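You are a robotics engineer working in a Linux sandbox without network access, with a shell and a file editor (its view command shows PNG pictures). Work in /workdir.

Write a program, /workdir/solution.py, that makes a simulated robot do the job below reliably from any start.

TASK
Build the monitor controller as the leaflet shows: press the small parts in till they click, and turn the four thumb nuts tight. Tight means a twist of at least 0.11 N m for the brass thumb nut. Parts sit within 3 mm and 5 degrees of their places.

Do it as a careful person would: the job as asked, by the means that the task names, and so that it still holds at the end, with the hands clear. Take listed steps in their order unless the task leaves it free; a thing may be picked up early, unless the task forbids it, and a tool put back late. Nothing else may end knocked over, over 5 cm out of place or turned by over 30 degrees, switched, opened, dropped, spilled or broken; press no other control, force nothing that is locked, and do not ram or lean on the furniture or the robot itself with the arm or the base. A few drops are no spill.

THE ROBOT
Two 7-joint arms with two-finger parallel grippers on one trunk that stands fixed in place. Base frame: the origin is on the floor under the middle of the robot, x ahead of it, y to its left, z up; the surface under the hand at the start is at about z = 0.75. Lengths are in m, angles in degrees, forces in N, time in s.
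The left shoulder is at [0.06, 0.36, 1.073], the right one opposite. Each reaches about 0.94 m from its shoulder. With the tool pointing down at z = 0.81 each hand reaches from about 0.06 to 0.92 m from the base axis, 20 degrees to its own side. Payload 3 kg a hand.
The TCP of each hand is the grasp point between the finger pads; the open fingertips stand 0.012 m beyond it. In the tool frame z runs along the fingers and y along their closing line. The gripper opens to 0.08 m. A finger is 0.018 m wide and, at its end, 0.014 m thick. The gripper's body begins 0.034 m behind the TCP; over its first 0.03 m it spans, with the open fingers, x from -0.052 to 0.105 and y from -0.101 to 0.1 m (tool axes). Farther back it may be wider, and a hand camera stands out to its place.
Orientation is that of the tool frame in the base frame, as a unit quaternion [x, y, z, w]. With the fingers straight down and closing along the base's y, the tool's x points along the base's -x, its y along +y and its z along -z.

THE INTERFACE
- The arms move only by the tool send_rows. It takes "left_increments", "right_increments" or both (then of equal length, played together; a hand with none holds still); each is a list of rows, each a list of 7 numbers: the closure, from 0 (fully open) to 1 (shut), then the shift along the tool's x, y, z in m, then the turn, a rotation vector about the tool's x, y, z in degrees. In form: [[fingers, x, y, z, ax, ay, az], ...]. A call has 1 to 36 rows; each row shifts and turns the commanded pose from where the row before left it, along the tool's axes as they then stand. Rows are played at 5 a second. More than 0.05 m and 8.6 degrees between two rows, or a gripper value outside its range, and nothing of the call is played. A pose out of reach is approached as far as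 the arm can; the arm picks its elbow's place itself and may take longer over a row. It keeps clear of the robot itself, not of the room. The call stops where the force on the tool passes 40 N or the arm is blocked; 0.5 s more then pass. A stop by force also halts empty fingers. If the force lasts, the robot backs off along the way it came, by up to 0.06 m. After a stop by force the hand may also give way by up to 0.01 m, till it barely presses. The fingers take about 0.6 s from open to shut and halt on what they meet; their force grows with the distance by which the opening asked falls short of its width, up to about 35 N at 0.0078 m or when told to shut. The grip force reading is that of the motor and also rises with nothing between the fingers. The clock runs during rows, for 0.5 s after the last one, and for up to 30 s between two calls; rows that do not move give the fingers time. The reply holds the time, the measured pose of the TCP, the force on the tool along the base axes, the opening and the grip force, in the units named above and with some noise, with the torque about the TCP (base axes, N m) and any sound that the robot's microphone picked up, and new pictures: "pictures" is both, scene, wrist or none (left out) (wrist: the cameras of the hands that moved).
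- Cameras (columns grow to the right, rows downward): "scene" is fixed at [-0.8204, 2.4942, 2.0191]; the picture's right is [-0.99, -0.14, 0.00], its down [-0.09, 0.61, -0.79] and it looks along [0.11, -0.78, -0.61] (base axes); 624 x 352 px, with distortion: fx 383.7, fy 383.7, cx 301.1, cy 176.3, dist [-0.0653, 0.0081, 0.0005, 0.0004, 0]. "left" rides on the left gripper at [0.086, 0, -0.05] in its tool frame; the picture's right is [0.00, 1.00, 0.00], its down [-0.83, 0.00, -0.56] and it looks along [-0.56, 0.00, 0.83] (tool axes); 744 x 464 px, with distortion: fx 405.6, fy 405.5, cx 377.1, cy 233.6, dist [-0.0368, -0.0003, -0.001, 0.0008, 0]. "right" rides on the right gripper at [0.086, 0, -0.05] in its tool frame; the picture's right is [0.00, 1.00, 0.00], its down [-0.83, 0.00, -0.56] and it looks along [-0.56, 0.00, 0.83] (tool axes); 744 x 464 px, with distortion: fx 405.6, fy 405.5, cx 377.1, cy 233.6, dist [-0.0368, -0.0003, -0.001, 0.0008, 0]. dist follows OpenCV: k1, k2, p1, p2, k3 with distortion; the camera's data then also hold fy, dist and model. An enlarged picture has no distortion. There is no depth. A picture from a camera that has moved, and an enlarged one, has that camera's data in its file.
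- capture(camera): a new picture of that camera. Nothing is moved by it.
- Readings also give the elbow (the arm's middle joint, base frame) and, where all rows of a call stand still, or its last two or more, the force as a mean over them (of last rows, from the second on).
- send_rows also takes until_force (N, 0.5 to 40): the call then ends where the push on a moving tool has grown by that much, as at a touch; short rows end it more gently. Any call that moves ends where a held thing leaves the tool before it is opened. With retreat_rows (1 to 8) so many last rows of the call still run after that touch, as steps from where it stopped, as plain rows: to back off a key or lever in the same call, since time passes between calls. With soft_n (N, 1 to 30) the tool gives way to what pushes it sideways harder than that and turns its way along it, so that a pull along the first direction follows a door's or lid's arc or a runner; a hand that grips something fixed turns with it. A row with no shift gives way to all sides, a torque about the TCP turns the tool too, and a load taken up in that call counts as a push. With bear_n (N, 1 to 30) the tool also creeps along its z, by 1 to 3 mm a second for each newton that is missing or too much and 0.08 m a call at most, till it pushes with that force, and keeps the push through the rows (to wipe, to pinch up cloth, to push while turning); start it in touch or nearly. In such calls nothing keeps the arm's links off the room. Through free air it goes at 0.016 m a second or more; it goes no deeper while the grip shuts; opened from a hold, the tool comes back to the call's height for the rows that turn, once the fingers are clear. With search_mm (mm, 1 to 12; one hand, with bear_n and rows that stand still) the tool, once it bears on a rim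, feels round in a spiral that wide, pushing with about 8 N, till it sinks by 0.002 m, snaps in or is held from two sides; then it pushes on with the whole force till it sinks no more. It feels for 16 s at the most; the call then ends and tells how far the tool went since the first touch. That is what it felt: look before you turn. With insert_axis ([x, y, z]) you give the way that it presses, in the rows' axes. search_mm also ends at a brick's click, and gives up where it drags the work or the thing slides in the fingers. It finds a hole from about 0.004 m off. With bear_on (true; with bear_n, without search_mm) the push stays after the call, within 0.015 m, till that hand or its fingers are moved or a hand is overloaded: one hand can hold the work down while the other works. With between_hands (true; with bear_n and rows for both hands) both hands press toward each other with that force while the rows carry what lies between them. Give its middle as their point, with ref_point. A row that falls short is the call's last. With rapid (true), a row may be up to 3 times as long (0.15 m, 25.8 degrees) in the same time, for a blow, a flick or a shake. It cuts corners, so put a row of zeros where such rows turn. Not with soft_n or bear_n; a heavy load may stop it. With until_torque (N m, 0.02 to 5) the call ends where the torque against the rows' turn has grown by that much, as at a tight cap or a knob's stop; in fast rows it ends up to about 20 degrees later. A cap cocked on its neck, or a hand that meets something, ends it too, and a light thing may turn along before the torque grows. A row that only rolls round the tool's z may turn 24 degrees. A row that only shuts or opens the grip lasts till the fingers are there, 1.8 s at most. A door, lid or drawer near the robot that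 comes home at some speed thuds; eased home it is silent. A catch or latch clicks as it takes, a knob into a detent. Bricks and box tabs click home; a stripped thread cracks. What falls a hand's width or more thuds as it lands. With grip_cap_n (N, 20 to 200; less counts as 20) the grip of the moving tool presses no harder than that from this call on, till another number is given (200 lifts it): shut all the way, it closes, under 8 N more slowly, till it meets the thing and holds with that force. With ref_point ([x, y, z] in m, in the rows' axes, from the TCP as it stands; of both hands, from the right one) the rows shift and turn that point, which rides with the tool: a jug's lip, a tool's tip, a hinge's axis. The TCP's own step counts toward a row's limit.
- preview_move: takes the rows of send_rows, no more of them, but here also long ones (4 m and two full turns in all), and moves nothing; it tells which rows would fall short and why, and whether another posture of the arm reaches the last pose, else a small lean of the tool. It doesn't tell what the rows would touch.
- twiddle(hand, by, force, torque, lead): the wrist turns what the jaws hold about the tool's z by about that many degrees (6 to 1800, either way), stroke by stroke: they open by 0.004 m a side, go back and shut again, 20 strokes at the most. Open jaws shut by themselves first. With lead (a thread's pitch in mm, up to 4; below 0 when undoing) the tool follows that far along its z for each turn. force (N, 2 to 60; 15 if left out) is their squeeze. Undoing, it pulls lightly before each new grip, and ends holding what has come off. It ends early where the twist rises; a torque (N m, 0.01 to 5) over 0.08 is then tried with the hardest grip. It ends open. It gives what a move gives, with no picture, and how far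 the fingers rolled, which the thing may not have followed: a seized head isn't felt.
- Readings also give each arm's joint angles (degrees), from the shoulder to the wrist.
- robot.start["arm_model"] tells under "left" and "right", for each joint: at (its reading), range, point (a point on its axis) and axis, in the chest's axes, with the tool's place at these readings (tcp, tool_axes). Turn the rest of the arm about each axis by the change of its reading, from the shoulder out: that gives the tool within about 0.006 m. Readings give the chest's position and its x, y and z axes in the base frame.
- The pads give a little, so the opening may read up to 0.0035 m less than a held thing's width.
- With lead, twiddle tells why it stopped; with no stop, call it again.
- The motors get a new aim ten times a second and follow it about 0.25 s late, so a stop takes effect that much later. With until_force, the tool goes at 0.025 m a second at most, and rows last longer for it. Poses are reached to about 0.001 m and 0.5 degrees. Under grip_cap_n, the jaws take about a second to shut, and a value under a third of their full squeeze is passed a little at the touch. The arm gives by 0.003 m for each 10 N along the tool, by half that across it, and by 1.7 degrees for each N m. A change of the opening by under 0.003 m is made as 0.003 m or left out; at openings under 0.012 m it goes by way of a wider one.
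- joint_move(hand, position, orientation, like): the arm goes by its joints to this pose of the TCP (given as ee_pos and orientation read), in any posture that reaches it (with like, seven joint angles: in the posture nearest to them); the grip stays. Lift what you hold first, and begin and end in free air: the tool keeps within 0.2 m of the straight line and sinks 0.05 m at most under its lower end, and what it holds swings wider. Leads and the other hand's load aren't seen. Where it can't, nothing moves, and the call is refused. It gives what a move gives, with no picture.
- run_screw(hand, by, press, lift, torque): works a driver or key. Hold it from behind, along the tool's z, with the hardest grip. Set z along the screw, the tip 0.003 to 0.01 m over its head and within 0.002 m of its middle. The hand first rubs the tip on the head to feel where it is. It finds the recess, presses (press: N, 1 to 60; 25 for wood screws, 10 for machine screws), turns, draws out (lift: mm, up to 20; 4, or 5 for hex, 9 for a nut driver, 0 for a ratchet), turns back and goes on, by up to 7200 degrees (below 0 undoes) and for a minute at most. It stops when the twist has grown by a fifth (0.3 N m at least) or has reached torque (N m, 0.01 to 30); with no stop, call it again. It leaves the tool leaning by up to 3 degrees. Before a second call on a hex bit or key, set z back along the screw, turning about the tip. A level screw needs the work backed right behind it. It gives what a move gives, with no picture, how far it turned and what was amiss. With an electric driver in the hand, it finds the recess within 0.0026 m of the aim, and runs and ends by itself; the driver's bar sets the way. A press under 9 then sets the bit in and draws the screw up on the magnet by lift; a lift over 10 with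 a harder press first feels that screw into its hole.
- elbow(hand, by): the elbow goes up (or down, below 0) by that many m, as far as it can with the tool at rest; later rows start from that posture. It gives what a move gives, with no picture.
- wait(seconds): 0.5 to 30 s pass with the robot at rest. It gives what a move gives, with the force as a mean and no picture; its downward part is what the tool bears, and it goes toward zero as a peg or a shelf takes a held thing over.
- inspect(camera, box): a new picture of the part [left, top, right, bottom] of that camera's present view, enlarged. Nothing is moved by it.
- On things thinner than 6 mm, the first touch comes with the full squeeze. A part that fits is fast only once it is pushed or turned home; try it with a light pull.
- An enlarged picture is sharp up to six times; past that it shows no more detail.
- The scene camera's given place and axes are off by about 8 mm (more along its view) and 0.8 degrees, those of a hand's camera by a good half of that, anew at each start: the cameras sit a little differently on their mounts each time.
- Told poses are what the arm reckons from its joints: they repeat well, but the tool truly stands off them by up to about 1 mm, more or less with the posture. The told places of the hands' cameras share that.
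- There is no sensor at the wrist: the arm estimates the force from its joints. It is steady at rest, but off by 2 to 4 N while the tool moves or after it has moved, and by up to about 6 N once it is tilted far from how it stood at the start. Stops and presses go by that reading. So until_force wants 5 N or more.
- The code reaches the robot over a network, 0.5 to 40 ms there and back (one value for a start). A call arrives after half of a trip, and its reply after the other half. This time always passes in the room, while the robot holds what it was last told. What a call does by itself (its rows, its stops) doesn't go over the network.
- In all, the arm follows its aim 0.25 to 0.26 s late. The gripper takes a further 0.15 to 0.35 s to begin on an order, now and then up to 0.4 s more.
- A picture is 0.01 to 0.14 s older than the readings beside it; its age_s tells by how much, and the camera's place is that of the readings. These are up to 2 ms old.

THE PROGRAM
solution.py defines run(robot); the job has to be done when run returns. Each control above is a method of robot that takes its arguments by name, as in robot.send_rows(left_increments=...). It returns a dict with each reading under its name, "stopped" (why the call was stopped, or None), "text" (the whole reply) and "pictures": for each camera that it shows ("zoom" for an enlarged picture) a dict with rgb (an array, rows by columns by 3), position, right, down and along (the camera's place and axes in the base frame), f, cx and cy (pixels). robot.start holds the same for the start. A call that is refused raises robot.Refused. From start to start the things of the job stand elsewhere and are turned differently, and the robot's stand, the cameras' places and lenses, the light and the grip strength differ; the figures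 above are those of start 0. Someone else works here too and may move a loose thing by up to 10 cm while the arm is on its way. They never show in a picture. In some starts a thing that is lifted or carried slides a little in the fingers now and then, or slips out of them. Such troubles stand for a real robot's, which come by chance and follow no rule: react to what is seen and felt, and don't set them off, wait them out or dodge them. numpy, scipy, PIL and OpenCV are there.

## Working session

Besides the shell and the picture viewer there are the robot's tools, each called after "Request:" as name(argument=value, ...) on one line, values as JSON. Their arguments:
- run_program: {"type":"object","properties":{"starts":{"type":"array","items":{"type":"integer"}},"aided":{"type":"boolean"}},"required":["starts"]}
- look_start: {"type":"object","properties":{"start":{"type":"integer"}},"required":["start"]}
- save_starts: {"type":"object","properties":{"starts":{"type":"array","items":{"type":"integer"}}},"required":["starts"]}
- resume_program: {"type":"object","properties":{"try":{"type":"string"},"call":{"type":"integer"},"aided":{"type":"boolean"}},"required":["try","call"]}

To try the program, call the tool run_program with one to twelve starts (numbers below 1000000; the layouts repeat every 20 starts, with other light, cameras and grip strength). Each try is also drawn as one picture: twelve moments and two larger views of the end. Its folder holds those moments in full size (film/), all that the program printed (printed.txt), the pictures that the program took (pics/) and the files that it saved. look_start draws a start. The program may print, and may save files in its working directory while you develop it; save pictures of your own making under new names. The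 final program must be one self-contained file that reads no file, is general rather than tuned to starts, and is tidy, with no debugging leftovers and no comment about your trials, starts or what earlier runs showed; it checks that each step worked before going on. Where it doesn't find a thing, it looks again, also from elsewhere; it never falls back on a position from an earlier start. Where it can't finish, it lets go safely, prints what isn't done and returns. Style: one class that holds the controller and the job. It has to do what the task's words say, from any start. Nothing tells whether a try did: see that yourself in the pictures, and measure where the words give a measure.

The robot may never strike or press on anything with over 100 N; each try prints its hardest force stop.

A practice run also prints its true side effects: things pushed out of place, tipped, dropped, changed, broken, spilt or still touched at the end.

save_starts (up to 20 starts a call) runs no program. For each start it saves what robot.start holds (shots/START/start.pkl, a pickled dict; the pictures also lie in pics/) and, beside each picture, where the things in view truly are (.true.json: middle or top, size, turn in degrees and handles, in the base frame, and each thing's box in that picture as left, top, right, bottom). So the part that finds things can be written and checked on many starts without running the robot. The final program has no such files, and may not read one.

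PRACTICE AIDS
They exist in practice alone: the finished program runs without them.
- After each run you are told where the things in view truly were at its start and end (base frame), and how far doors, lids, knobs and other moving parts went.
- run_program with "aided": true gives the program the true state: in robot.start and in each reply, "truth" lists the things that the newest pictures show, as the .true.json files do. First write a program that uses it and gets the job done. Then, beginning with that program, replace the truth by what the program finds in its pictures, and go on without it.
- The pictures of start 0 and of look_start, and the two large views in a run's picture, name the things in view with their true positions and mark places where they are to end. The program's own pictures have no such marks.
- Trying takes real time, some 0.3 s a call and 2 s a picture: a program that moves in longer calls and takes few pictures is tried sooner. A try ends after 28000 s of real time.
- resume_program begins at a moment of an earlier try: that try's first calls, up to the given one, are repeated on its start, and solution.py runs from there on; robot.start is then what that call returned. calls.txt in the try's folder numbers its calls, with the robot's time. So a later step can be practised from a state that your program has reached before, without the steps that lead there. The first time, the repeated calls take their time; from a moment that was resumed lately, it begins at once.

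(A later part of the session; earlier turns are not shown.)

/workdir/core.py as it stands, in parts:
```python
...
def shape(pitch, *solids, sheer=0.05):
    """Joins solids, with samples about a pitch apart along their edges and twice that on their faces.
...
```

```bash
cd /workdir; cat src/20_vision.py src/25_search.py
```

```text
# Vision: a view is a picture with the pose of its camera and the hand that hides some of it.

FINENESS = np.float32(32)  # levels are stored as whole multiples of one part in so many


def paint_maps(rgb):
    """How well each pixel matches each paint, from 0 to 1; light and dark have no bounds."""
    hue, saturation, value = cv2.split(cv2.cvtColor(rgb, cv2.COLOR_RGB2HSV))
    channels = (((hue + 60) % 360 - 60, 4), (saturation, 0.1), (value, 14))
    maps = np.zeros((len(PAINTS),) + hue.shape, np.float32)
    for paint, *ranges in COLOURS:
        match = 1
        for (channel, blur), (low, high) in zip(channels, ranges):
            match = match * np.clip(np.minimum(channel - low, high - channel) / blur + 0.5, 0, 1)
        maps[PAINTS.index(paint)] = np.maximum(maps[PAINTS.index(paint)], match)
    maps[-1] = np.log(110 / (value + 12)) / 0.2 + 0.5
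    maps[-2] = 5 - maps[-1]
    return maps.transpose(1, 2, 0)


def make_view(picture, tool, mount, gain, hand_form):
    """Its levels hold the colours, the paint shares and, last, where the hand isn't in the way."""
    rgb = cv2.GaussianBlur(picture["rgb"].astype(np.float32), (0, 0), 0.7) * np.float32(gain)
    centre = np.array([picture["cx"], picture["cy"]])
    pixels = np.dstack(np.meshgrid(np.arange(4, rgb.shape[1], 8), np.arange(4, rgb.shape[0], 8)))
    rays = np.dstack([(pixels - centre) / picture["f"], np.ones(pixels.shape[:2])])
    hidden = hides(hand_form, np.eye(4), mount[:3, 3], apply(mount, 300 * rays.reshape(-1, 3)))
    free = cv2.resize(cv2.erode(np.float32(~hidden).reshape(pixels.shape[:2]), None), rgb.shape[1::-1])
    free[:8] = free[-8:] = free[:, :8] = free[:, -8:] = 0
    levels = [np.dstack([rgb, paint_maps(rgb), free])]
    while len(levels) < 5:
        levels.append(cv2.pyrDown(levels[-1]))
    return Record(levels=[np.int16(level * FINENESS) for level in levels], size=np.array(rgb.shape[1::-1]),
                  focal=picture["f"], centre=centre, tool=tool, eye=tool @ mount, hand=(hand_form, tool), screens=[])


def project(view, points):
    local = apply(inverse(view.eye), points)
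    return local[..., :2] / np.maximum(local[..., 2:], 1) * view.focal + view.centre


def sample(view, pixels, level=0):
    """The colours and paint shares at some pixels (rows by columns by 2)."""
    return cv2.remap(view.levels[level], np.float32(pixels / 2 ** level), None, cv2.INTER_LINEAR,
                     borderMode=cv2.BORDER_REPLICATE) / FINENESS


def in_sight(view, form, pose, points):
    """The indices of those points of a shape that the picture shows."""
    pixels = project(view, points)
    shown = np.flatnonzero(((pixels > 2) & (pixels < view.size - 3)).all(1))
    for screen in [(form, pose), view.hand, *view.screens]:
        shown = shown[~hides(*screen, view.eye[:3, 3], points[shown])]
    return shown


def trace(view, form, pose, reach):
    """Looks for each visible edge of a shape within reach of where the pose puts it.

    Gives, per sample, its place, the direction across it, the offset of the edge found and its strength.
    """
    edge = form.edge
    rays = apply(inverse(pose), view.eye[:3, 3]) - edge.point
    left, right = (rays * edge.left).sum(1) > 0, (rays * edge.right).sum(1) > 0
    used = np.flatnonzero((left != right) | (left & ~edge.smooth))
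    used = used[in_sight(view, form, pose, apply(pose, edge.point[used]))]
    if len(used) < 3:
        return np.zeros((0, 9))
    points = apply(pose, edge.point[used])
    across = unit(np.cross(rays[used], edge.along[used]))
    across *= np.sign((across * (edge.left + edge.right)[used]).sum(1, keepdims=True) + 1e-9)
    across = across @ pose[:3, :3].T
    flat = across @ view.eye[:3, :2]
    pixel_size = apply(inverse(view.eye), points)[:, 2] / view.focal * norm(flat)
    stride = max(reach / np.median(pixel_size) / 8, 0.8)
    steps = np.arange(-10, 11)
    line = sample(view, project(view, points)[:, None] + unit(flat)[:, None] * (steps * stride)[:, None],
                  int(np.clip(np.log2(stride) + 0.3, 0, 4)))
    rows = np.arange(len(used))
    colour, paint = line[..., :3], line[rows, :, 3 + edge.paint[used]]
    change = colour[:, 2:] - colour[:, :-2]
    change = norm(2 * change - change.mean(2, keepdims=True))
    strength = change[:, 1:-1] / ((colour[:, 4:] + colour[:, :-4]).mean(2) / 2 + 25)
    strength = strength ** 2 / (strength ** 2 + 0.2 ** 2)
    strength *= np.where((left != right)[used, None], 0.3 + 0.7 * np.clip(paint[:, :-4] - paint[:, 4:], 0, 1), 0.7)
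    strength *= (change[:, 1:-1] >= change[:, :-2]) & (change[:, 1:-1] >= change[:, 2:])
    best = np.argmax(strength * np.exp(-(steps[2:-2] * stride * pixel_size[:, None] / reach) ** 2), axis=1)
    before, at, after = (change[rows, best + k] for k in range(3))
    offset = steps[best + 2] + np.clip((after - before) / (2 * (2 * at - before - after) + 1e-6), -1, 1)
    return np.c_[points, across, offset * stride * pixel_size, strength[rows, best], pixel_size, used]


def trusts(found, reach):
    """The weight of each traced sample; a whole picture counts as a dozen or so measurements."""
    offset, strength, pixel_size = found[:, 6:9].T
    noise = 0.08 + 0.5 * pixel_size
    return strength / (1 + (offset / np.maximum(reach / 3, noise / 2)) ** 2) / noise ** 2 * 16 / (len(found) + 20)


def fit(views, form, pose, spread, reach=3.0, axes=np.eye(4), finest=0.3):
    """Moves a shape onto the edges in the views.

    spread is how far the first pose may be off: three shifts and three turns along the given axes.
    """
    stiffness = np.diag(1 / np.r_[spread[:3], np.radians(spread[3:])] ** 2)
    frame = np.kron(np.eye(2), axes[:3, :3])
    stiffness, moved = frame @ stiffness @ frame.T, np.zeros(6)
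    pixel_size = min(norm(apply(pose, form.middle) - view.eye[:3, 3]) / view.focal for view in views)
    finest = max(finest, 2 * pixel_size)
    for scale in [*np.geomspace(max(reach, finest), finest, 2 + int(3 * np.log2(max(reach / finest, 1)))), finest]:
        middle = apply(pose, form.middle)
        matrix, pull = stiffness.copy(), -stiffness @ moved
        for view in views:
            found = trace(view, form, pose, scale)
            levers = np.c_[found[:, 3:6], np.cross(found[:, :3] - middle, found[:, 3:6])]
            weighted = levers.T * trusts(found, scale) / (1 + scale / 0.6) ** 2 * 2.25
            matrix += weighted @ levers
            pull += weighted @ found[:, 6]
        step = np.linalg.solve(matrix, pull)
        moved += step
        pose = shift(*(middle + step[:3])) @ turn(*np.degrees(step[3:])) @ shift(*-middle) @ pose
    return pose


def agreement(views, form, pose):
    """How well a shape explains the views, from 0 to 1: by its outline, its inner edges and its paints."""
    sums = np.zeros((2, 3))
    for view in views:
        eye = view.eye[:3, 3]
        size = norm(apply(pose, form.middle) - eye) / view.focal
        found = trace(view, form, pose, max(0.4, 2 * size))
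        met = found[:, 7] / (1 + (found[:, 6] / (0.3 + size / 2)) ** 2)
        inner = hides(form, pose, eye, 2 * (found[:, :3] + 2 * found[:, 3:6]) - eye)
        points = apply(pose, form.skin.point)
        used = np.flatnonzero((unit(eye - points) * (form.skin.normal @ pose[:3, :3].T)).sum(1) > 0.25)
        used = used[in_sight(view, form, pose, points[used])]
        paints = sample(view, project(view, points)[:, None])[used, 0, 3 + form.skin.paint[used]]
        sums += np.transpose([(share.sum(), len(share)) for share in (met[~inner], met[inner], np.clip(paints, 0, 1))])
    return sums[0] / (sums[1] + 4)


def rating(views, name, pose):
    """The agreement as one number, a little higher for the side that is usually up.

    A white spacer on the white table is known by its bore rather than by its outline.
    """
    ups = (pose @ np.array(TWINS[name]))[:, 2, :3] @ USUAL_UP.get(name, UP)
    weights = np.array([[0.55, 0.2, 0.25], [0.3, 0.5, 0.2]][:1 + (name == "spacer")])
    return (weights @ agreement(views, FORMS[name], pose)).max() + 0.03 * (ups.max() > 0.9)


def glance(views, form, poses, reach):
    """A quick, rough score for many poses of a shape."""
    edge, skin = form.edge, form.skin
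    on_edge = np.random.default_rng(0).permutation(len(edge.point))[:260]
    on_skin = np.random.default_rng(0).permutation(len(skin.point))[:120]
    out = unit(edge.left + edge.right)[on_edge] * reach
    points = np.vstack([edge.point[on_edge] - out, edge.point[on_edge] + out, skin.point[on_skin]])
    channels = 3 + np.r_[edge.paint[on_edge], edge.paint[on_edge], skin.paint[on_skin]]
    normals = np.vstack([edge.left[on_edge], edge.right[on_edge], skin.normal[on_skin]])
    offsets = (normals * np.vstack([edge.point[on_edge], edge.point[on_edge], skin.point[on_skin]])).sum(1)
    sums = np.zeros((4, len(poses)))
    for view in views:
        local = np.float32(inverse(view.eye) @ poses)
        level = int(np.clip(np.log2(reach * view.focal / np.median(norm(local[:, :3, 3]))) - 0.3, 0, 4))
        image = view.levels[level]
        x, y, z = (local[:, :3, :3] @ np.float32(points.T) + local[:, :3, 3:]).transpose(1, 0, 2)
        column, row = (np.clip((across / np.maximum(z, 1) * view.focal + middle) / 2 ** level + 0.5, 0, count - 1)
                       .astype(int) for across, middle, count in zip((x, y), view.centre, image.shape[1::-1]))
        inside, outside, paint = np.split(image[row, column, channels] / FINENESS, [len(out), 2 * len(out)], axis=1)
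        facing = -(local[:, :3, :3] * local[:, :3, 3:]).sum(1) @ normals.T > offsets
        left, right, front = np.split(facing, [len(out), 2 * len(out)], axis=1)
        free = np.split(image[row, column, -1] / FINENESS, [len(out), 2 * len(out)], axis=1)
        rim, front = (left != right) * free[0] * free[1], front * free[2]
        sums += [(rim * np.clip(inside - outside, -1, 1)).sum(1), rim.sum(1),
                 (front * np.clip(paint, 0, 1)).sum(1), front.sum(1)]
    return sums[0] / (sums[1] + 10) + 0.4 * sums[2] / (sums[3] + 10)


def mismatch(name, poses, pose):
    """About how far the surface of a part at each of some poses lies from where it is at one pose."""
    form, twins = FORMS[name], pose @ np.array(TWINS[name])
    traces = np.einsum("nij,tij->nt", poses[:, :3, :3], twins[:, :3, :3]).max(1)
    offsets = (poses - pose)[:, :3] @ np.r_[form.middle, 1]
    return norm(offsets) + np.sqrt(np.maximum(3 - traces, 0)) * norm(form.size) / 3


def distinct(name, poses, apart, count):
    """The first of these poses that lie so far apart."""
    chosen = []
    while len(poses) and len(chosen) < count:
        chosen.append(poses[0])
        poses = poses[mismatch(name, poses, poses[0]) > apart]
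    return np.array(chosen)


@cache
def attitudes(name, level):
    """Ways that a part may lie, on one of its sides or anyhow. Large parts lie about level."""
    large = name in LARGE
    ups = [UP] if large else [up for up in product((0, 1, -1), repeat=3) if 0 < norm(up) <= (1 if level else 2)]
    ways = [turn(z=yaw) @ (turn(x=180) if tuple(up) == (0, 0, -1) else swing(up, UP))
            for up in ups for yaw in range(0, 360, 6 if large else 15)]
    return distinct(name, np.array(ways) @ shift(*-FORMS[name].middle), 1, len(ways))


def climb(views, form, poses, start, freedom):
    """Improves rough poses by trial, within the freedom of three shifts and three turns; the best come first."""
    rng = np.random.default_rng(0)
    for spread in np.geomspace(start, 0.6, 6):
        steps = rng.normal(size=(len(poses), 12, 6)) * spread * 0.6 * freedom
        steps[:, 0] = 0
        turns = Rotation.from_rotvec(steps[..., 3:].reshape(-1, 3) * 2 / norm(form.size)).as_matrix()
        trials = np.tile(poses[:, None], (1, 12, 1, 1))
        trials[..., :3, :3] = turns.reshape(-1, 12, 3, 3) @ trials[..., :3, :3]
        trials[..., :3, 3] += steps[..., :3] + (poses[:, None, :3, :3] - trials[..., :3, :3]) @ form.middle
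        scores = glance(views, form, trials.reshape(-1, 4, 4), max(spread, 1.2)).reshape(-1, 12)
        poses = trials[np.arange(len(poses)), scores.argmax(1)][np.argsort(-scores.max(1))]
    return poses


def grounded(form, poses, ground):
    """The same poses, raised or lowered till they touch a level."""
    poses = np.array(poses)
    poses[..., 2, 3] = ground - (poses[..., 2, :3] @ form.corners.T).min(-1)
    return poses


def search(views, name, point, doubt, ground):
    """The best rating and pose of a part whose upper side is within doubt of a point."""
    form, rough = FORMS[name], HEAT_SINK_HULL if name == "heat sink" else FORMS[name]
    start, found = max(doubt / 4, 2), []
    for level in (True, False):
        ways = attitudes(name, level)
        poses = np.tile(ways, (max(int(12 * doubt * (1 if level else 3)) // len(ways), 1) + 1, 1, 1))
        upward = np.maximum(poses[:, 2, :3] @ rough.skin.normal.T, 0) * (rough.skin.paint == rough.paint) + 1e-6
        anchors = upward @ rough.skin.point / upward.sum(1, keepdims=True)
        strays = np.random.default_rng(0).uniform(-1, 1, (len(poses), 3)) * [doubt, doubt, min(doubt, 6)]
        strays[:len(ways)] = 0
        poses[:, :3, 3] = point + strays - np.einsum("nij,nj->ni", poses[:, :3, :3], anchors)
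        poses = grounded(form, poses, ground) if level else poses
        poses = distinct(name, poses[np.argsort(-glance(views, rough, poses, 1.3 * start))], start, 24)
        poses = distinct(name, climb(views, rough, poses, start, [1, 1, 0, 0, 0, 1] if level else 1), 3, 5)
        spread = [6, 6, 0.2, 0.7, 0.7, 20] if level else [6, 6, 6, 20, 20, 20]
        if rough is not form:
            hull = fit(views, rough, poses[0], spread, 2) @ shift(*form.middle)
            poses = distinct(name, hull @ CUBE_WAYS @ shift(*-form.middle), 3, 12)
            poses = grounded(form, poses, ground) if level else poses
        for pose in poses:
            pose = fit(views, form, fit(views, rough, pose, spread, 2), spread, 0.9)
            found.append((rating(views, name, pose) + 0.03 * level, pose))
    return best_of(found)


def best_of(found):
    return max(found, key=lambda one: one[0])


def polish(views, name, pose, spread, axes=np.eye(4), restarts=10):
    """Fits a part from a pose and from some around it; gives the best rating and pose."""
    form, rng = FORMS[name], np.random.default_rng(0)
    middle = placed(axes, apply(pose, form.middle))
    found = []
    for restart in range(restarts + 1):
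        stray = rng.normal(size=6) * spread * (restart > 0)
        start = middle @ shift(*stray[:3]) @ turn(*stray[3:]) @ inverse(middle) @ pose
        fitted = fit(views, form, start, spread, 1 if restart else max(spread[:3]) + 0.5, axes)
        found.append((rating(views, name, fitted) - 0.04 * (restart > 0), fitted))
    return best_of(found)


def best_views(views, point, count=4):
    """The nearest of the views that show a point."""
    shown = [view for view in views if sample(view, project(view, [[point]]), 3)[0, 0, -1] > 0.8]
    return sorted(shown, key=lambda view: norm(view.eye[:3, 3] - point) / view.focal)[:count]


def sweep(views, grid, height):
    """The mean of the views on a level grid of points, with how many of them see each point."""
    points = np.dstack([grid, np.full(grid.shape[:2], height)])
    total = 0
    for view in views:
        shown = sample(view, project(view, points), 1)
        total = total + np.dstack([shown[..., :-1] * shown[..., -1:], shown[..., -1]])
    return total[..., 3:-1] / np.maximum(total[..., -1:], 1e-3), total[..., -1]


def sightings(views, names, low, high, cell=2.0):
    """For each kind of part, the points within a box where its paint stands out, the clearest first.

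    Wide patches of warm colour are cloth or floor. The clear cover shows as a darker patch of the mat.
    """
    grid = np.dstack(np.meshgrid(*(np.arange(a, b, cell) for a, b in zip(low[:2], high[:2]))))
    heights = np.arange(low[2], high[2], 3.5)
    maps = {name: [] for name in names}
    for height in heights:
        paints, seen = sweep(views, grid, height)
        trust = np.clip(seen / 2, 0, 1)
        dark, shares = paints[..., -1], dict(zip(PAINTS, np.clip(paints, 0, 1).transpose(2, 0, 1)))

        def blur(share, width, weight=trust):
            return (cv2.GaussianBlur(share * weight, (0, 0), width / cell)
                    / (cv2.GaussianBlur(weight, (0, 0), width / cell) + 1e-3))

        warm = blur(np.max([shares[paint] for paint in ("brass", "orange", "yellow")], axis=0), 20)
        for name in names:
            share, width = shares[PAINTS[FORMS[name].paint]], np.sqrt(np.prod(np.sort(FORMS[name].size)[1:])) / 4
            contrast = blur(share, width) - blur(share, 2.5 * width)
            if name == "spacer":
                contrast = np.maximum(contrast, 0.5 * (blur(dark, 1) - blur(dark, 3)) * blur(share, 4) ** 2)
            if name == "cover":
                blue = trust * shares["mat"]
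                contrast = (blur(dark, width, blue) - blur(dark, 2.5 * width, blue)) * blur(shares["mat"], width)
            maps[name].append((contrast - 2 * np.maximum(warm - 0.2, 0)) * trust)
    found = {}
    for name, stack in maps.items():
        stack = np.array(stack)
        best = stack.max(0)
        rows, columns = np.nonzero((best >= cv2.dilate(best, np.ones((7, 7)))) & (best > 0.08))
        order = np.argsort(-best[rows, columns])
        found[name] = np.c_[grid[rows, columns], heights[stack.argmax(0)[rows, columns]], best[rows, columns]][order]
    return found


def find_mat(views):
    """The pose of the mat, or None if no blue patch has its size."""
    grid = np.dstack(np.meshgrid(np.arange(150, 1150, 5), np.arange(-750, 750, 5)))
    paints, seen = sweep(views, grid, MAT)
    blue = np.uint8((paints[..., PAINTS.index("mat")] > 0.5) & (seen > 0.5))
    count, labels, sizes, _ = cv2.connectedComponentsWithStats(cv2.morphologyEx(blue, cv2.MORPH_OPEN, None))
    if count < 2:
        return None
    middle, size, angle = cv2.minAreaRect(np.float32(grid[labels == 1 + sizes[1:, -1].argmax()]))
    if abs(np.sort(size) - MAT_FORM.size[:2]).max() > 35:
        return None
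    pose = shift(*middle, MAT) @ turn(z=wrap(angle + 90 * (size[0] > size[1]), 180))
    return fit(views, MAT_FORM, pose, [20, 20, 0.1, 0.02, 0.02, 3], reach=25)


def rough_mount(views, mount):
    """The place of a camera at which the edges of the open fingers best part dark from light."""
    edge = FINGER_EDGES.edge
    across = unit(np.cross(mount[:3, 3] - edge.point, edge.along))
    across *= np.sign((across * (edge.left + edge.right)).sum(1, keepdims=True))
    camera, found = Record(**{**vars(views[0]), "eye": mount}), []
    for x in range(-16, 17):
        strays = np.array(list(product([x], range(-11, 12), range(-19, 20))))
        sides = [project(camera, (edge.point + step * across)[::3] - strays[:, None]) for step in (-0.9, 0.9)]
        inside, outside = (np.array([sample(view, pixels, 1)[..., -2] for view in views]) for pixels in sides)
        found += zip((np.clip(inside - outside, 0, 3) + inside / 2).mean((0, 2)), strays)
    return shift(*best_of(found)[1]) @ mount


def calibrate(views, mount, mat):
    """Where a camera truly sits on its hand, from the edges of the open fingers and of the mat."""
    stiffness = np.diag(1 / np.r_[5, 5, 5, np.radians([0.6, 0.6, 0.6]), 30, 30, 1, np.radians([0.05, 0.05, 3])] ** 2)
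    mount, moved = rough_mount(views, mount), np.zeros(12)
    for reach in (12, 10, 8, 6, 4, 3, 2, 1.5, 1, 0.7, 0.5, 0.5):
        matrix, pull = stiffness.copy(), -stiffness @ moved
        for view in views:
            for form, pose, span in ((FINGER_EDGES, view.tool, min(reach, 2)), (MAT_FORM, mat, 2 * reach + 1)):
                hand = view.hand if form is MAT_FORM else (form, pose)
                found = trace(Record(**{**vars(view), "eye": view.tool @ mount, "hand": hand}), form, pose, span)
                points, across = apply(inverse(view.tool), found[:, :3]), found[:, 3:6] @ view.tool[:3, :3]
                of_mat = np.c_[found[:, 3:6], np.cross(found[:, :3] - mat[:3, 3], found[:, 3:6])] * (form is MAT_FORM)
                levers = np.c_[-across, -np.cross(points - mount[:3, 3], across), of_mat]
                weighted = levers.T * trusts(found, span) / (1 + reach / 0.6) ** 2
                matrix += weighted @ levers
                pull += weighted @ found[:, 6]
        step = np.linalg.solve(matrix, pull)
        moved += step
        mount = placed(turn(*np.degrees(step[3:6])) @ mount, mount[:3, 3] + step[:3])
        mat = placed(turn(*np.degrees(step[9:])) @ mat, mat[:3, 3] + step[6:9])
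    return mount, mat
```

```bash
cd /workdir; cat dev/log.py dev/drop.py dev/upto.py dev/_u.py res.py tmp/off.py; cat tmp/bench.py
```

```text
import time as _time, base64 as _b64
G=Record(n=0,t=0,truth=[],pic=0,t0=_time.time(),b=None,depth=0,skip=0)
KEYS={'base':'base','board':'green con','heat sink':'sink','red module':'red f','blue module':'blue a','fuse':'fuse','jumper':'jumper','spacer':'spacer','cover':'cover','nut':'nut'}
class Proxy:
    def __init__(s,r): s._r=r; s.start=r.start; s.Refused=r.Refused
    def __getattr__(s,k):
        f=getattr(s._r,k)
        def g(**a):
            G.n+=1; r=f(**a); G.t=r.get('t',G.t)
            if r.get('truth'): G.truth=r['truth']
            if k=='inspect': return r
            G.last=r
            if r.get('heard'): L('heard',r['heard'])
            if r['stopped'] and "row's line" not in r['stopped']: L('STOP',k,r['stopped'])
            if k=='twiddle':
                h=a['hand']; L('twiddle',np.array(r[h+'_ee_pos'])*1000,[l for l in r['text'].split('\n') if 'rolled' in l or 'strokes' in l],r[h+'_wrist_torque'])
            for h in ('left','right'):
                if (h+'_increments' in a or a.get('hand')==h) and not -0.42<r[h+'_elbow'][1]<0.55: L('ELBOW OUT',h,r[h+'_elbow'])
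            return r
        return g
def L(*a):
    line=' '.join(str(np.round(x,2).tolist() if isinstance(x,(np.ndarray,float,np.floating)) else x) for x in (f'{G.n:4d}',*a))
    open('log.txt','a').write(line+'\n')
    if a[0]=='END built': _print(line)
_print=print
def print(*a,**k):
    L('!!',*a)
    if 'is built' not in a[0]: _print(G.n,*[x[:110] for x in a],flush=True)
def pz(T): return f"({T[0,3]:.1f},{T[1,3]:.1f},{T[2,3]:.1f} y{heading(T[:3,0]):.1f} t{between(T[:3,2],UP):.1f})"
def tz(T): return f"({T[0,3]:.0f},{T[1,3]:.0f},{T[2,3]:.0f} y{wrap(sum(roll(1,T))):.0f} lean{between(T[:3,2],-UP):.0f})"
def vs_truth(name,pose):
    m=apply(pose,FORMS[name].middle); c=[(norm(m-np.array(t['centre'])*1000),t) for t in G.truth if KEYS[name] in t['name']]
    if not c: return ''
    e,t=min(c,key=lambda x:x[0]); return f"truth{(np.array(t['centre'])*1000-m).round(1).tolist()} y{t['yaw']} t{t['tilt']}"
def overlay(views,items,tag):
    ims=[]
    for v in views[:4]:
        im=np.clip(v.levels[0][...,2::-1]*(1.2/FINENESS),0,255).astype(np.uint8).copy()
        for F,Q in items:
            f=trace(v,F,Q,max(.4,2*norm(Q[:3,3]-v.eye[:3,3])/v.focal))
            for p,s in zip(project(v,f[:,:3]),f[:,7]): cv2.circle(im,tuple(np.round(p*16).astype(int)),18,(0,int(255*s),int(255*(1-s))),-1,cv2.LINE_AA,4)
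        ims.append(cv2.rotate(im,cv2.ROTATE_180))
    cv2.imwrite(f'o{G.n:04d}_{tag.replace(" ","")}.jpg',np.hstack(ims),[cv2.IMWRITE_JPEG_QUALITY,80])
_polish=polish
def polish(views,name,pose,spread,axes=np.eye(4),restarts=10):
    s,Q=_polish(views,name,pose,spread,axes,restarts)
    if G.stack[-1] not in ('candidates',) and not (G.stack[-1]=='study' and restarts==0):
        mid=FORMS[name].middle; d=(apply(Q,mid)-apply(pose,mid))@axes[:3,:3]; r=rotation_vector(Q@inverse(pose))@axes[:3,:3]
        L(G.stack[-1],name,round(s,2),pz(Q),'moved',d.round(1),r.round(1),vs_truth(name,Q)); overlay(views,[(FORMS[name],Q)],G.stack[-1]+'_'+name)
    return s,Q
G.stack=['']
def wrapm(name,before=None,after=None):
    f=getattr(Builder,name)
    def g(self,*a,**k):
        x=before(self,*a,**k) if before else None
        G.stack.append(name)
        try: r=f(self,*a,**k)
        finally: G.stack.pop()
        if after: after(self,r,x,*a,**k)
        return r
    setattr(Builder,name,g)
def state(b):
    th=lambda t:dict(name=t.name,pose=t.pose,seat=getattr(t,'seat',None),score=getattr(t,'score',.5))
    return dict(n=G.n,built=[th(t) for t in b.built],loose=[th(t) for t in b.loose],mat=b.mat,leaflet=b.leaflet,surveys=b.surveys,
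        hands=[dict(aim=h.aim,mount=h.mount,gain=h.gain,closure=h.closure,lens={k:(v if k!='rgb' else v.shape) for k,v in h.lens.items()}) for h in b.hands])
def b_install(b,st):
    L('=====',st.name,len(b.built),'sim',G.t,'real',round(_time.time()-G.t0)); keep(f's{len(b.built):02d}_{G.n}',state(b))
wrapm('install',b_install)
def a_stock(b,r,x,views):
    L('stock',round(_time.time()-x),'s',pz(b.base.pose),*[f"{t.name}{apply(t.pose,t.form.middle).round().astype(int).tolist()}{t.score:.2f}".replace(' ','') for t in b.loose])
    for v in views: v.screens=[]
    for k in (0,4): overlay(views[k:k+4],[(t.form,t.pose) for t in b.loose+b.built]+b.fixtures[1:],f'stock{k}')
wrapm('take_stock',lambda *a:_time.time(),a_stock)
wrapm('orient',None,lambda b,r,x:L('mat',pz(b.mat),'leaflet',pz(inverse(b.mat)@b.leaflet),[(h.mount[:3,3].round(1).tolist(),h.gain.round(2).tolist()) for h in b.hands]))
for _n in ('candidates','study','sight_load','hand_over','confirm'): wrapm(_n)
wrapm('take',lambda b,t,p:L('take',t.name,p.hand.side,tz(p.tool),'cost',round(p.cost,1),'touch',p.grasp.touch,'room',round(b.room(p.tool,p.grasp,b.obstacles(t)),1)),lambda b,r,x,t,p:L('  held',p.hand.width,'of',round(p.grasp.width,1),'miss',(r@p.grasp.pose)[:3,3].round(1)))
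wrapm('sight_work')
def a_feel(b,r,x,hand,goal,*a,**k):
    if r or G.stack[-1] in('insert','press'):
        if G.stack[-1]=='insert' and not r and not a and not k: return
        L('feel',G.stack[-1],'touch' if r else 'free','left',(hand.tool-goal)[:3,3].round(1),'F',G.last[hand.side+'_contact_force'],'h %.1f'%((inverse(b.base.pose)@hand.load.pose)[2,3]-G.seat[2,3]) if hand.load and G.stack[-1]=='insert' else '')
wrapm('feel',None,a_feel)
def b_insert(b,hand,st): G.seat=st.seat; L('insert',hand.side,'width',hand.width)
wrapm('insert',b_insert,lambda b,r,x,hand,st:L('  in',tz(hand.tool),b.clicked))
wrapm('push',lambda *a,**k:G.n,lambda b,r,x,hand,f,t,sway=0:L('push',f,sway,'calls',G.n-x,G.last[hand.side+'_contact_force'],tz(hand.tool),'h %.1f'%((inverse(b.base.pose)@hand.load.pose)[2,3]-G.seat[2,3]) if hand.load else ''))
wrapm('tighten')
wrapm('press',lambda *a:L('press'))
wrapm('set_down',None,lambda b,r,x,hand,st:L('set down',tz(hand.tool)))
def run(robot):
    b=G.b=Builder(Proxy(robot)) if not RESUME else resume(robot)
    try: b.build()
    finally: L('END built',len(b.built)-1,'of',len(STAGES),'sim',G.t,'real',round(_time.time()-G.t0))
RESUME=None
def resume(robot):
    S=_pickle.loads(_b64.b64decode(RESUME)); G.n=S['n']; px=Proxy(robot); px.start=dict(robot.start)
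    px.start['pictures']={s:{**h['lens'],'rgb':np.zeros(h['lens']['rgb'])} for s,h in zip(('left','right'),S['hands'])}
    b=Builder(px)
    for h,x in zip(b.hands,S['hands']): h.aim,h.mount,h.gain,h.closure=x['aim'],x['mount'],x['gain'],x['closure']
    mk=lambda t:Record(form=FORMS[t['name']],**{'score':.5,**t})
    b.built=[mk(t) for t in S['built']]; b.base=b.built[0]; b.loose=[mk(t) for t in S['loose']]; b.mat,b.leaflet,b.surveys=S['mat'],S['leaflet'],S['surveys']
    b.place_work(b.base.pose)
    b.fixtures=[(MAT_FORM,shift(z=-1.5)@b.mat),(LEAFLET_FORM,b.leaflet),*[(f,b.mat) for f in MAT_FITTINGS]]
    return b
# dev only: lets go of carried parts in mid-air to exercise the recovery
D=Record(rng=None,left={},plan={})
_send=Builder.send
def send(self,hand,poses,**o):
    r=_send(self,hand,poses,**o)
    if hand.load and 'until_force' not in o and not getattr(D,'busy',0) and 'set_down' not in G.stack:
        if D.rng is None: D.rng=np.random.default_rng(int(abs(self.mat[0,3]*1e4+self.mat[1,3]*1e3)))
        k=len(self.built)
        if k not in D.left: D.left[k]=DROPS(k,D.rng); D.plan[k]=int(D.rng.choice([0,0,0,1,2,3]))
        low=apply(hand.load.pose,hand.load.form.corners)[:,2].min()
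        if D.left[k] and low>MAT+55:
            if D.plan[k]>0: D.plan[k]-=1; return r
            D.left[k]-=1; D.plan[k]=int(D.rng.choice([0,0,0,1,2,3])); D.busy=1
            L('DROP',hand.load.name,pz(hand.load.pose)); self.open(hand,hand.width+8); self.open(hand,0); D.busy=0
            raise RuntimeError('dev drop')
    return r
Builder.send=send
DROPS=lambda k,rng:{1:int(rng.random()<.5),8:0,10:0,11:int(rng.random()<.5),12:3,13:2}.get(k,1)
_inst=Builder.install
def _upto(self,st):
    if len(self.built)>UPTO: raise SystemExit
    _inst(self,st)
Builder.install=_upto
UPTO=13
# python3 res.py runs/NNN_startX stage_index [extra dev scripts] -> builds solution.py for resume_program
import sys,glob,base64,subprocess,pickle
f=sorted(glob.glob(f'{sys.argv[1]}/s{int(sys.argv[2]):02d}_*.pkl'),key=lambda f:int(f.split('_')[-1][:-4]))[0]
open('/workdir/dev/_res.py','w').write('RESUME='+repr(base64.b64encode(open(f,'rb').read()).decode())+'\n')
subprocess.run(['python3','/workdir/mk.py','dev/log.py','dev/_res.py']+sys.argv[3:]); print('call',f.split('_')[-1][:-4])
import sys,glob,pickle,time; sys.path.insert(0,'/workdir')
from core import *
np.set_printoptions(precision=2,suppress=True)
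def pz(T): return f"({T[0,3]:.1f},{T[1,3]:.1f},{T[2,3]:.1f} y{heading(T[:3,0]):.1f} t{between(T[:3,2],UP):.1f})"
def tz(T): return f"({T[0,3]:.0f},{T[1,3]:.0f},{T[2,3]:.0f} y{wrap(sum(roll(1,T))):.0f} lean{between(T[:3,2],-UP):.0f})"
def load(run,k,n=0):
    S=pickle.load(open(sorted(glob.glob(f'/workdir/runs/{run}/s{k:02d}_*.pkl'),key=lambda f:int(f.split('_')[-1][:-4]))[n],'rb'))
    b=Builder(Record(start=pickle.load(open('/workdir/shots/0/start.pkl','rb'))))
    for h,x in zip(b.hands,S['hands']): h.aim,h.mount,h.gain,h.closure=x['aim'],x['mount'],x['gain'],x['closure']
    mk=lambda t:Record(form=FORMS[t['name']],**{'score':.5,**t})
    b.built=[mk(t) for t in S['built']]; b.base=b.built[0]; b.loose=[mk(t) for t in S['loose']]; b.mat,b.leaflet,b.surveys=S['mat'],S['leaflet'],S['surveys']
    b.place_work(b.base.pose)
    b.fixtures=[(MAT_FORM,shift(z=-1.5)@b.mat),(LEAFLET_FORM,b.leaflet),*[(f,b.mat) for f in MAT_FITTINGS]]
    return b
from off import *
import json,re,os
from PIL import Image
KEYS={'base':'base','board':'green con','heat sink':'sink','red module':'red f','blue module':'blue a','fuse':'fuse','jumper':'jumper','spacer':'spacer','cover':'cover','nut':'nut'}
def layout(s):
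    out=[]
    for f in glob.glob(f'/workdir/shots/{s%20}/pics/*.true.json'):
        d=json.load(open(f)); d=d if isinstance(d,list) else d.get('things',d.get('truth'))
        for t in d:
            n=[k for k,v in KEYS.items() if v in t['name']]; c=np.array(t.get('centre',t.get('middle')))*1000
            if n and not any(a==n[0] and norm(b-c)<8 for a,b in out): out.append((n[0],c))
    return out
def surveys(run):
    return [int(l.split()[0]) for l in open(f'/workdir/runs/{run}/log.txt') if l.split()[1]=='stock']
def get(run,n):
    """builder in the state before the survey that ends with call n, and its views"""
    fs=sorted(glob.glob(f'/workdir/runs/{run}/s*_*.pkl'),key=lambda f:int(f.split('_')[-1][:-4]))
    prev=[f for f in fs if int(f.split('_')[-1][:-4])<n]; f=prev[-1] if prev else fs[0]
    k=int(f.split('/')[-1][1:3]); same=[g for g in fs if g.split('/')[-1][:3]==f.split('/')[-1][:3]]
    b=load(run,k,same.index(f)); b.surveys+=bool(prev)
    if not prev: b.loose=[]; b.base.pose=None
    zs=sorted(glob.glob(f'/workdir/runs/{run}/pics/*_zoom.json'),key=lambda f:int(f.split('/')[-1].split('_')[0]))
    zs=zs[:sum('inspect' in l and int(l.split()[0])<=n for l in open(f'/workdir/runs/{run}/calls.txt'))][-8:]
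    nominal=Builder(Record(start=pickle.load(open('/workdir/shots/0/start.pkl','rb')))).hands
    views=[]
    for i,z in enumerate(zs):
        p=json.load(open(z)); p['rgb']=np.array(Image.open(z[:-4]+'png').convert('RGB')); h=b.hands[i//4]
        eye=shift(*1000*np.array(p['position'])); eye[:3,:3]=Rotation.from_matrix(np.transpose([p[a] for a in('right','down','along')])).as_matrix()
        views.append(make_view(p,eye@inverse(nominal[i//4].mount),h.mount,h.gain,finger_form(80)))
    for v in views: v.carried=[]
    return b,views
RUNS=[r.split('/')[-1] for r in sorted(glob.glob('/workdir/runs/045_*'))]
if __name__=='__main__':
    for s in range(20): print(s,len(layout(s)),end='; ')
    print([(r,len(surveys(r))) for r in RUNS])
```

```bash
cd /workdir; grep -h " mat (" runs/06[012]_*/log.txt | cut -c1-70 | sort -k3 | awk '{print $3,$4}' | tr '\n' ' '; echo; cat tmp/mc.py; grep -n "cover" runs/062_start110/log.txt | cut -c1-220 | head -60
```

```text
(498.8,-5.8,757.0 y-0.1 (548.5,45.0,757.0 y0.0 (548.6,45.0,757.0 y-0.0 (552.2,-9.4,757.0 y0.0 (597.8,95.1,757.0 y0.1 (598.4,45.2,757.0 y-0.0 (598.4,95.7,757.0 y0.0 (598.6,44.8,757.0 y0.0 (598.9,44.6,757.0 y0.0 (599.1,45.1,757.0 y-0.1 (599.1,87.2,757.0 y-1.3 (643.0,92.1,757.0 y1.0 (643.5,92.6,757.0 y1.1 (645.6,37.9,757.0 y0.8 (646.3,36.4,757.0 y0.7 (648.0,-5.1,757.0 y0.1 (648.0,45.6,757.0 y0.0 (648.2,44.2,757.0 y0.0 (648.2,94.5,757.0 y-0.0 (648.4,44.8,757.0 y0.0 (648.4,45.3,757.0 y0.1 (648.4,94.9,757.0 y0.0 (648.5,-5.7,757.0 y-0.1 (697.7,95.9,757.0 y0.1 (698.4,94.1,757.0 y-0.0 (698.5,-5.0,757.0 y-0.0 (698.5,95.1,757.0 y0.0 (698.6,-55.4,757.0 y0.0 (698.9,-55.4,757.0 y-0.0 
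from off import *
def sim(b,t,st,verbose=False):
    steps=[]
    for _ in range(4):
        p=b.plan_fetch(t,st)
        if p.cost<np.inf: steps.append(('top' if p.straight else 'low')+f'{p.cost:.0f}'); return True,steps
        p=b.plan_pick(t,any_grasps(t.name)); kind='any'
        if p.cost==np.inf: p=b.plan_pick(t,rough_grasps(t)); kind='rough'
        if p.cost==np.inf: steps.append('NONE'); return False,steps
        h=p.hand; h.load,h.grasp,h.hold,h.width=t,p.grasp,inverse(p.grasp.pose),p.grasp.width
        h.tool=p.tool; t.pose=h.tool@h.hold
        g=b.plan_set_down(h,st); h.load=None
        t.pose=g@h.hold; low=apply(t.pose,t.form.corners)[:,2].min()-MAT; t.pose=shift(z=-low)@t.pose
        steps.append(f'{kind}{p.cost:.0f} {h.side[0]} w{p.grasp.width:.0f} tch{p.grasp.touch} {tz(p.tool)}->{tz(g)} drop{low:.1f} t{between(t.pose[:3,2],UP):.0f}')
    return False,steps
def rest(b,name,rng,mode,near=None):
    f=FORMS[name]
    for _ in range(1000):
        xy=apply(b.mat,[rng.uniform(-185,185),rng.uniform(-340,340),0]) if near is None else near+np.r_[rng.normal(size=2)*25,0]
        ups={'nut':[(0,0,1),(0,0,-1),(0,0,-1),(1,0,0),(0,.77,.64)],'spacer':[(0,0,1),(1,0,0),(1,0,0)],'heat sink':[(0,0,1),(0,0,-1),(1,0,0),(0,1,0)]}.get(name,[(0,1,0),(0,-1,0),(0,1,0),(0,-1,0),(1,0,0),(0,0,-1)])
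        up=ups[rng.integers(len(ups))]
        R=turn(z=rng.uniform(0,360))@(turn(x=180) if up==(0,0,-1) else swing(up,UP))
        P=shift(*xy)@R@shift(*-f.middle); P=grounded(f,P,TABLE)
        obs=[(MAT_FORM,b.mat)]+b.obstacles()[1:]
        if gap(f,grounded(f,P,MAT),*obs[1])<0.5 or gap(f,P,*obs[1])<0.5: continue
        z=70
        while z>0 and min(gap(f,shift(z=z-1)@P,*o) for o in obs if norm(o[1][:2,3]-xy[:2])<400)>-0.01: z-=1
        P=shift(z=z)@P
        # supported under its middle?
        m=apply(P,f.middle); below=[np.r_[m[:2]+d,TABLE+z-1.2] for d in ((0,0),(2,0),(-2,0),(0,2),(0,-2))]
        if z==0 or all(min(distance(*o,[q])[0] for o in obs)<0.8 for q in below): return P,up,z
if __name__=='__main__':
    rng=np.random.default_rng(int(sys.argv[1])); runs=[r.split('/')[-1] for r in sorted(glob.glob('/workdir/runs/06[01]_*')) if '76' not in r]
    for i in range(int(sys.argv[2])):
        run=runs[rng.integers(len(runs))]; k=int(rng.choice(eval(sys.argv[3]) if len(sys.argv)>3 else [2,3,4,5,6,7,9,10,12,13,14]))
        b=load(run,k); st=b.stage(); c=[t for t in b.loose if t.name==st.name]
        if not c: continue
        t=c[0]; b.loose=[x for x in b.loose if x is not t]
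        mode=rng.integers(3); near=[None,t.pose[:3,3]*[1,1,0],(b.base.pose@st.seat)[:3,3]*[1,1,0]][mode]
        t.pose,up,z=rest(b,t.name,rng,mode,near); at=apply(t.pose,t.form.middle); P=t.pose.copy(); t0=time.time()
        ok,steps=sim(b,t,st)
        print('OK  ' if ok else 'FAIL',run,k,t.name,up,at.round(),'z',z,f'{time.time()-t0:.0f}s',steps,flush=True)
        if not ok: pickle.dump((run,k,P),open(f'/workdir/tmp/fail_{sys.argv[1]}_{i}.pkl','wb'))
1:  33 stock 219 s (642.1,126.9,757.0 y32.1 t0.0) board[579,312,769]0.55 cover[716,310,765]0.40 nut[665,-219,763]0.76 nut[644,-109,763]0.76 spacer[664,322,771]0.76 nut[759,-175,763]0.73 spacer[774,113,771]0.72 heatsink[5
15:  96 stock 130 s (641.8,126.8,757.0 y-147.8 t0.0) board[642,127,779]0.59 cover[716,310,765]0.45 spacer[664,322,771]0.80 nut[644,-109,763]0.76 nut[759,-175,762]0.74 spacer[773,114,771]0.74 nut[665,-219,763]0.73 nut[844
30: 169 stock 169 s (642.6,126.8,757.0 y-148.0 t0.0) cover[716,310,766]0.45 spacer[664,322,771]0.79 nut[644,-109,763]0.73 nut[665,-219,763]0.72 nut[759,-175,762]0.72 spacer[774,113,770]0.70 nut[844,58,762]0.67 spacer[717
61: 291 stock 112 s (642.0,126.0,757.0 y-147.9 t0.0) cover[716,310,766]0.46 nut[665,-219,763]0.79 spacer[664,322,771]0.78 nut[644,-109,763]0.72 spacer[774,114,770]0.70 nut[759,-175,762]0.70 nut[844,58,762]0.68 spacer[717
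67: 336 stock 186 s (642.0,125.8,757.0 y-147.8 t0.0) cover[716,310,766]0.45 nut[665,-219,763]0.77 spacer[664,322,771]0.77 spacer[774,114,770]0.75 nut[759,-175,762]0.74 nut[644,-109,763]0.70 nut[844,58,762]0.68 spacer[717
95: 457 stock 134 s (640.6,127.0,757.0 y-148.0 t0.0) cover[716,310,766]0.46 spacer[664,322,771]0.80 spacer[774,114,770]0.78 nut[665,-219,763]0.75 nut[644,-109,763]0.75 nut[759,-175,762]0.75 nut[844,58,762]0.74 spacer[718
123: 575 stock 102 s (640.6,126.7,757.0 y-148.1 t0.0) cover[716,310,765]0.45 spacer[664,322,771]0.76 spacer[774,113,770]0.75 nut[665,-219,763]0.74 nut[644,-109,763]0.73 nut[759,-175,762]0.72 nut[844,58,762]0.69 jumper[81
162: 745 stock 95 s (641.4,126.6,757.0 y-148.1 t0.0) cover[716,310,765]0.45 spacer[664,322,770]0.80 spacer[774,113,770]0.78 nut[644,-109,763]0.77 nut[664,-219,763]0.76 nut[759,-175,762]0.75 nut[844,58,762]0.72 spacer[717
192: 874 stock 39 s (641.1,126.7,757.0 y-148.4 t0.0) cover[716,310,766]0.45 spacer[774,113,770]0.76 nut[644,-109,763]0.76 nut[759,-175,763]0.76 nut[664,-219,763]0.74 spacer[664,322,771]0.72 nut[844,58,762]0.70 spacer[717
232: 997 stock 83 s (640.9,127.1,757.0 y-148.0 t0.0) cover[716,310,765]0.46 nut[644,-109,763]0.76 nut[665,-219,763]0.76 nut[759,-175,763]0.75 nut[844,58,761]0.73 spacer[717,452,764]0.60 spacer[873,202,756]0.53
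272:1128 ===== cover 11 sim 1819.0 real 2883
273:1138 study cover 0.39 (715.6,309.9,764.7 y90.3 t0.9) moved [-0.0, -0.0, 0.1] [0.0, 0.0, 0.0] truth[0.4, 0.1, 0.8] y-90.0 t0
274:1138 take cover left (716,310,776 y-90 lean1) cost 2.6 touch 36 room 8
275:1143 take cover 0.38 (715.5,309.7,764.6 y90.1 t0.9) moved [-0.1, -0.2, -0.1] [0.0, -0.0, -0.2] truth[0.4, 0.3, 0.9] y-90.0 t0
277:1148 sight_load cover 0.35 (714.9,309.4,789.1 y-89.7 t0.9) moved [-0.6, 0.1, 0.3] [-0.0, 0.0, 0.2] truth[0.1, 0.6, 0.4] y-90.0 t0
279:1152 DROP cover (619.1,231.1,842.6 y4.6 t0.1)
280:1154 !! Trouble with the cover: dev drop
281:1183 stock 34 s (641.3,126.9,757.0 y-148.1 t0.0) cover[619,231,761]0.45 nut[665,-218,763]0.78 nut[759,-175,763]0.76 nut[644,-108,763]0.71 nut[844,59,762]0.69
282:1183 ===== cover 11 sim 1887.8 real 2971
283:1192 study cover 0.43 (618.3,231.0,760.9 y4.3 t7.5) moved [-0.0, 0.0, 0.1] [0.0, 0.0, 0.0] truth[0.7, -0.2, 0.6] y4.0 t8
284:1192 take cover left (608,219,774 y-40 lean0) cost 6.7 touch 2 room 6.3
285:1196 take cover 0.39 (618.3,231.2,761.1 y4.2 t7.4) moved [-0.0, 0.2, -0.0] [0.0, -0.0, -0.1] truth[0.8, -0.4, 0.4] y4.0 t8
286:1199 !! Trouble with the cover: the fingers shut to 0.0 mm on the cover
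287:1226 stock 58 s (641.0,126.8,757.0 y-148.3 t0.0) cover[620,236,757]0.32 nut[665,-219,763]0.75 nut[644,-108,763]0.73 nut[759,-175,763]0.72 nut[844,58,762]0.71
288:1226 ===== cover 11 sim 1963.7 real 3096
289:1235 study cover 0.4 (618.5,236.3,757.3 y-179.4 t0.8) moved [-0.0, 0.0, 0.1] [0.0, 0.0, 0.0] truth[1.5, -0.3, 0.2] y1.0 t0
290:1235 !! Trouble with the cover: there is no way to grasp the cover
291:1261 stock 27 s (640.8,126.7,757.0 y-148.4 t0.0) cover[858,182,768]0.39 nut[644,-108,763]0.76 nut[759,-175,763]0.75 nut[665,-219,763]0.74 nut[844,58,762]0.68
292:1261 ===== cover 11 sim 2032.4 real 3178
293:1271 study cover 0.35 (858.5,181.6,766.8 y82.5 t19.7) moved [0.1, 0.1, -0.1] [-0.0, 0.0, 0.0] truth[-239.0, 54.3, -9.2] y1.0 t0
294:1271 take cover left (847,194,781 y-130 lean20) cost 7.9 touch 3 room 2.0
295:1276 take cover 0.25 (858.5,181.6,766.8 y82.5 t19.7) moved [-0.1, 0.0, -0.0] [0.0, 0.0, 0.0] truth[-239.0, 54.3, -9.2] y1.0 t0
296:1279 !! Trouble with the cover: the fingers shut to 0.0 mm on the cover
297:1309 stock 29 s (640.7,126.6,757.0 y-148.4 t0.0) cover[641,126,770]0.33 nut[644,-109,763]0.77 nut[665,-219,763]0.76 nut[759,-175,763]0.74 nut[844,58,762]0.72
298:1309 ===== cover 11 sim 2117.4 real 3271
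299:1320 study cover 0.46 (643.2,128.7,767.7 y31.6 t4.8) moved [0.0, 0.1, -0.1] [-0.0, -0.0, 0.1] truth[-23.3, 107.3, -10.2] y1.0 t0
300:1320 !! Trouble with the cover: there is no way to grasp the cover
301:1346 stock 29 s (640.7,126.7,757.0 y-148.3 t0.0) cover[638,125,771]0.31 nut[665,-219,763]0.73 nut[759,-175,763]0.72 nut[844,58,762]0.70 nut[644,-109,763]0.70
302:1346 ===== cover 11 sim 2194.7 real 3362
303:1355 study cover 0.39 (639.3,126.3,770.0 y31.2 t3.4) moved [0.0, 0.0, 0.1] [0.0, 0.0, -0.0] truth[-19.4, 109.7, -12.5] y1.0 t0
304:1355 take cover left (639,126,779 y-130 lean0) cost 6.7 touch 6 room 0.3
305:1362 take cover 0.41 (638.8,126.0,770.1 y31.8 t3.4) moved [-0.5, -0.3, 0.0] [0.0, 0.0, 0.6] truth[-18.9, 110.0, -12.6] y1.0 t0
307:1367 sight_load cover 0.33 (638.8,126.3,794.5 y31.5 t3.2) moved [0.6, -0.0, 0.0] [0.0, -0.0, -0.2] truth[-18.9, 109.8, -37.0] y1.0 t0
308:1367 sight_load cover 0.32 (638.5,125.8,793.3 y31.4 t3.3) moved [0.0, 0.0, 1.2] [0.0, -0.3, -0.2] truth[-18.5, 110.2, -35.8] y1.0 t0
309:1367 sight_load cover 0.39 (638.5,126.3,795.9 y32.7 t4.5) moved [0.5, -0.3, -1.3] [0.1, -2.4, -1.4] truth[-18.6, 109.7, -38.4] y1.0 t0
312:1389 study cover 0.22 (568.5,-10.7,764.2 y33.2 t4.4) moved [0.1, -0.0, 0.0] [0.0, -0.0, 0.0] truth[51.4, 246.7, -6.7] y1.0 t0
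313:1389 !! Trouble with the cover: the cover isn't where it was seen
315:1416 ===== cover 11 sim 2317.1 real 3497
316:1416 !! Trouble with the cover: no cover is to be seen
318:1440 ===== cover 11 sim 2369.9 real 3557
319:1440 !! Trouble with the cover: no cover is to be seen
321:1465 ===== cover 11 sim 2423.4 real 3618
322:1465 !! Trouble with the cover: no cover is to be seen
324:1489 ===== cover 11 sim 2476.3 real 3669
325:1489 !! Trouble with the cover: no cover is to be seen
326:1492 !! Not built in: cover, nut, nut, nut, nut
```

```bash
cd /workdir; python3 -c "
import cv2,numpy as np,glob
fs=['runs/062_start110/o1235_study_cover.jpg','runs/062_start110/o1271_study_cover.jpg','runs/062_start110/o1320_study_cover.jpg']
ims=[cv2.imread(f) for f in fs]; w=max(i.shape[1] for i in ims)
cv2.imwrite('tmp/a.png',cv2.resize(np.vstack([cv2.copyMakeBorder(i,0,0,0,w-i.shape[1],0) for i in ims]),None,fx=.7,fy=.7,interpolation=cv2.INTER_AREA))"
```

```text
(no output)
```

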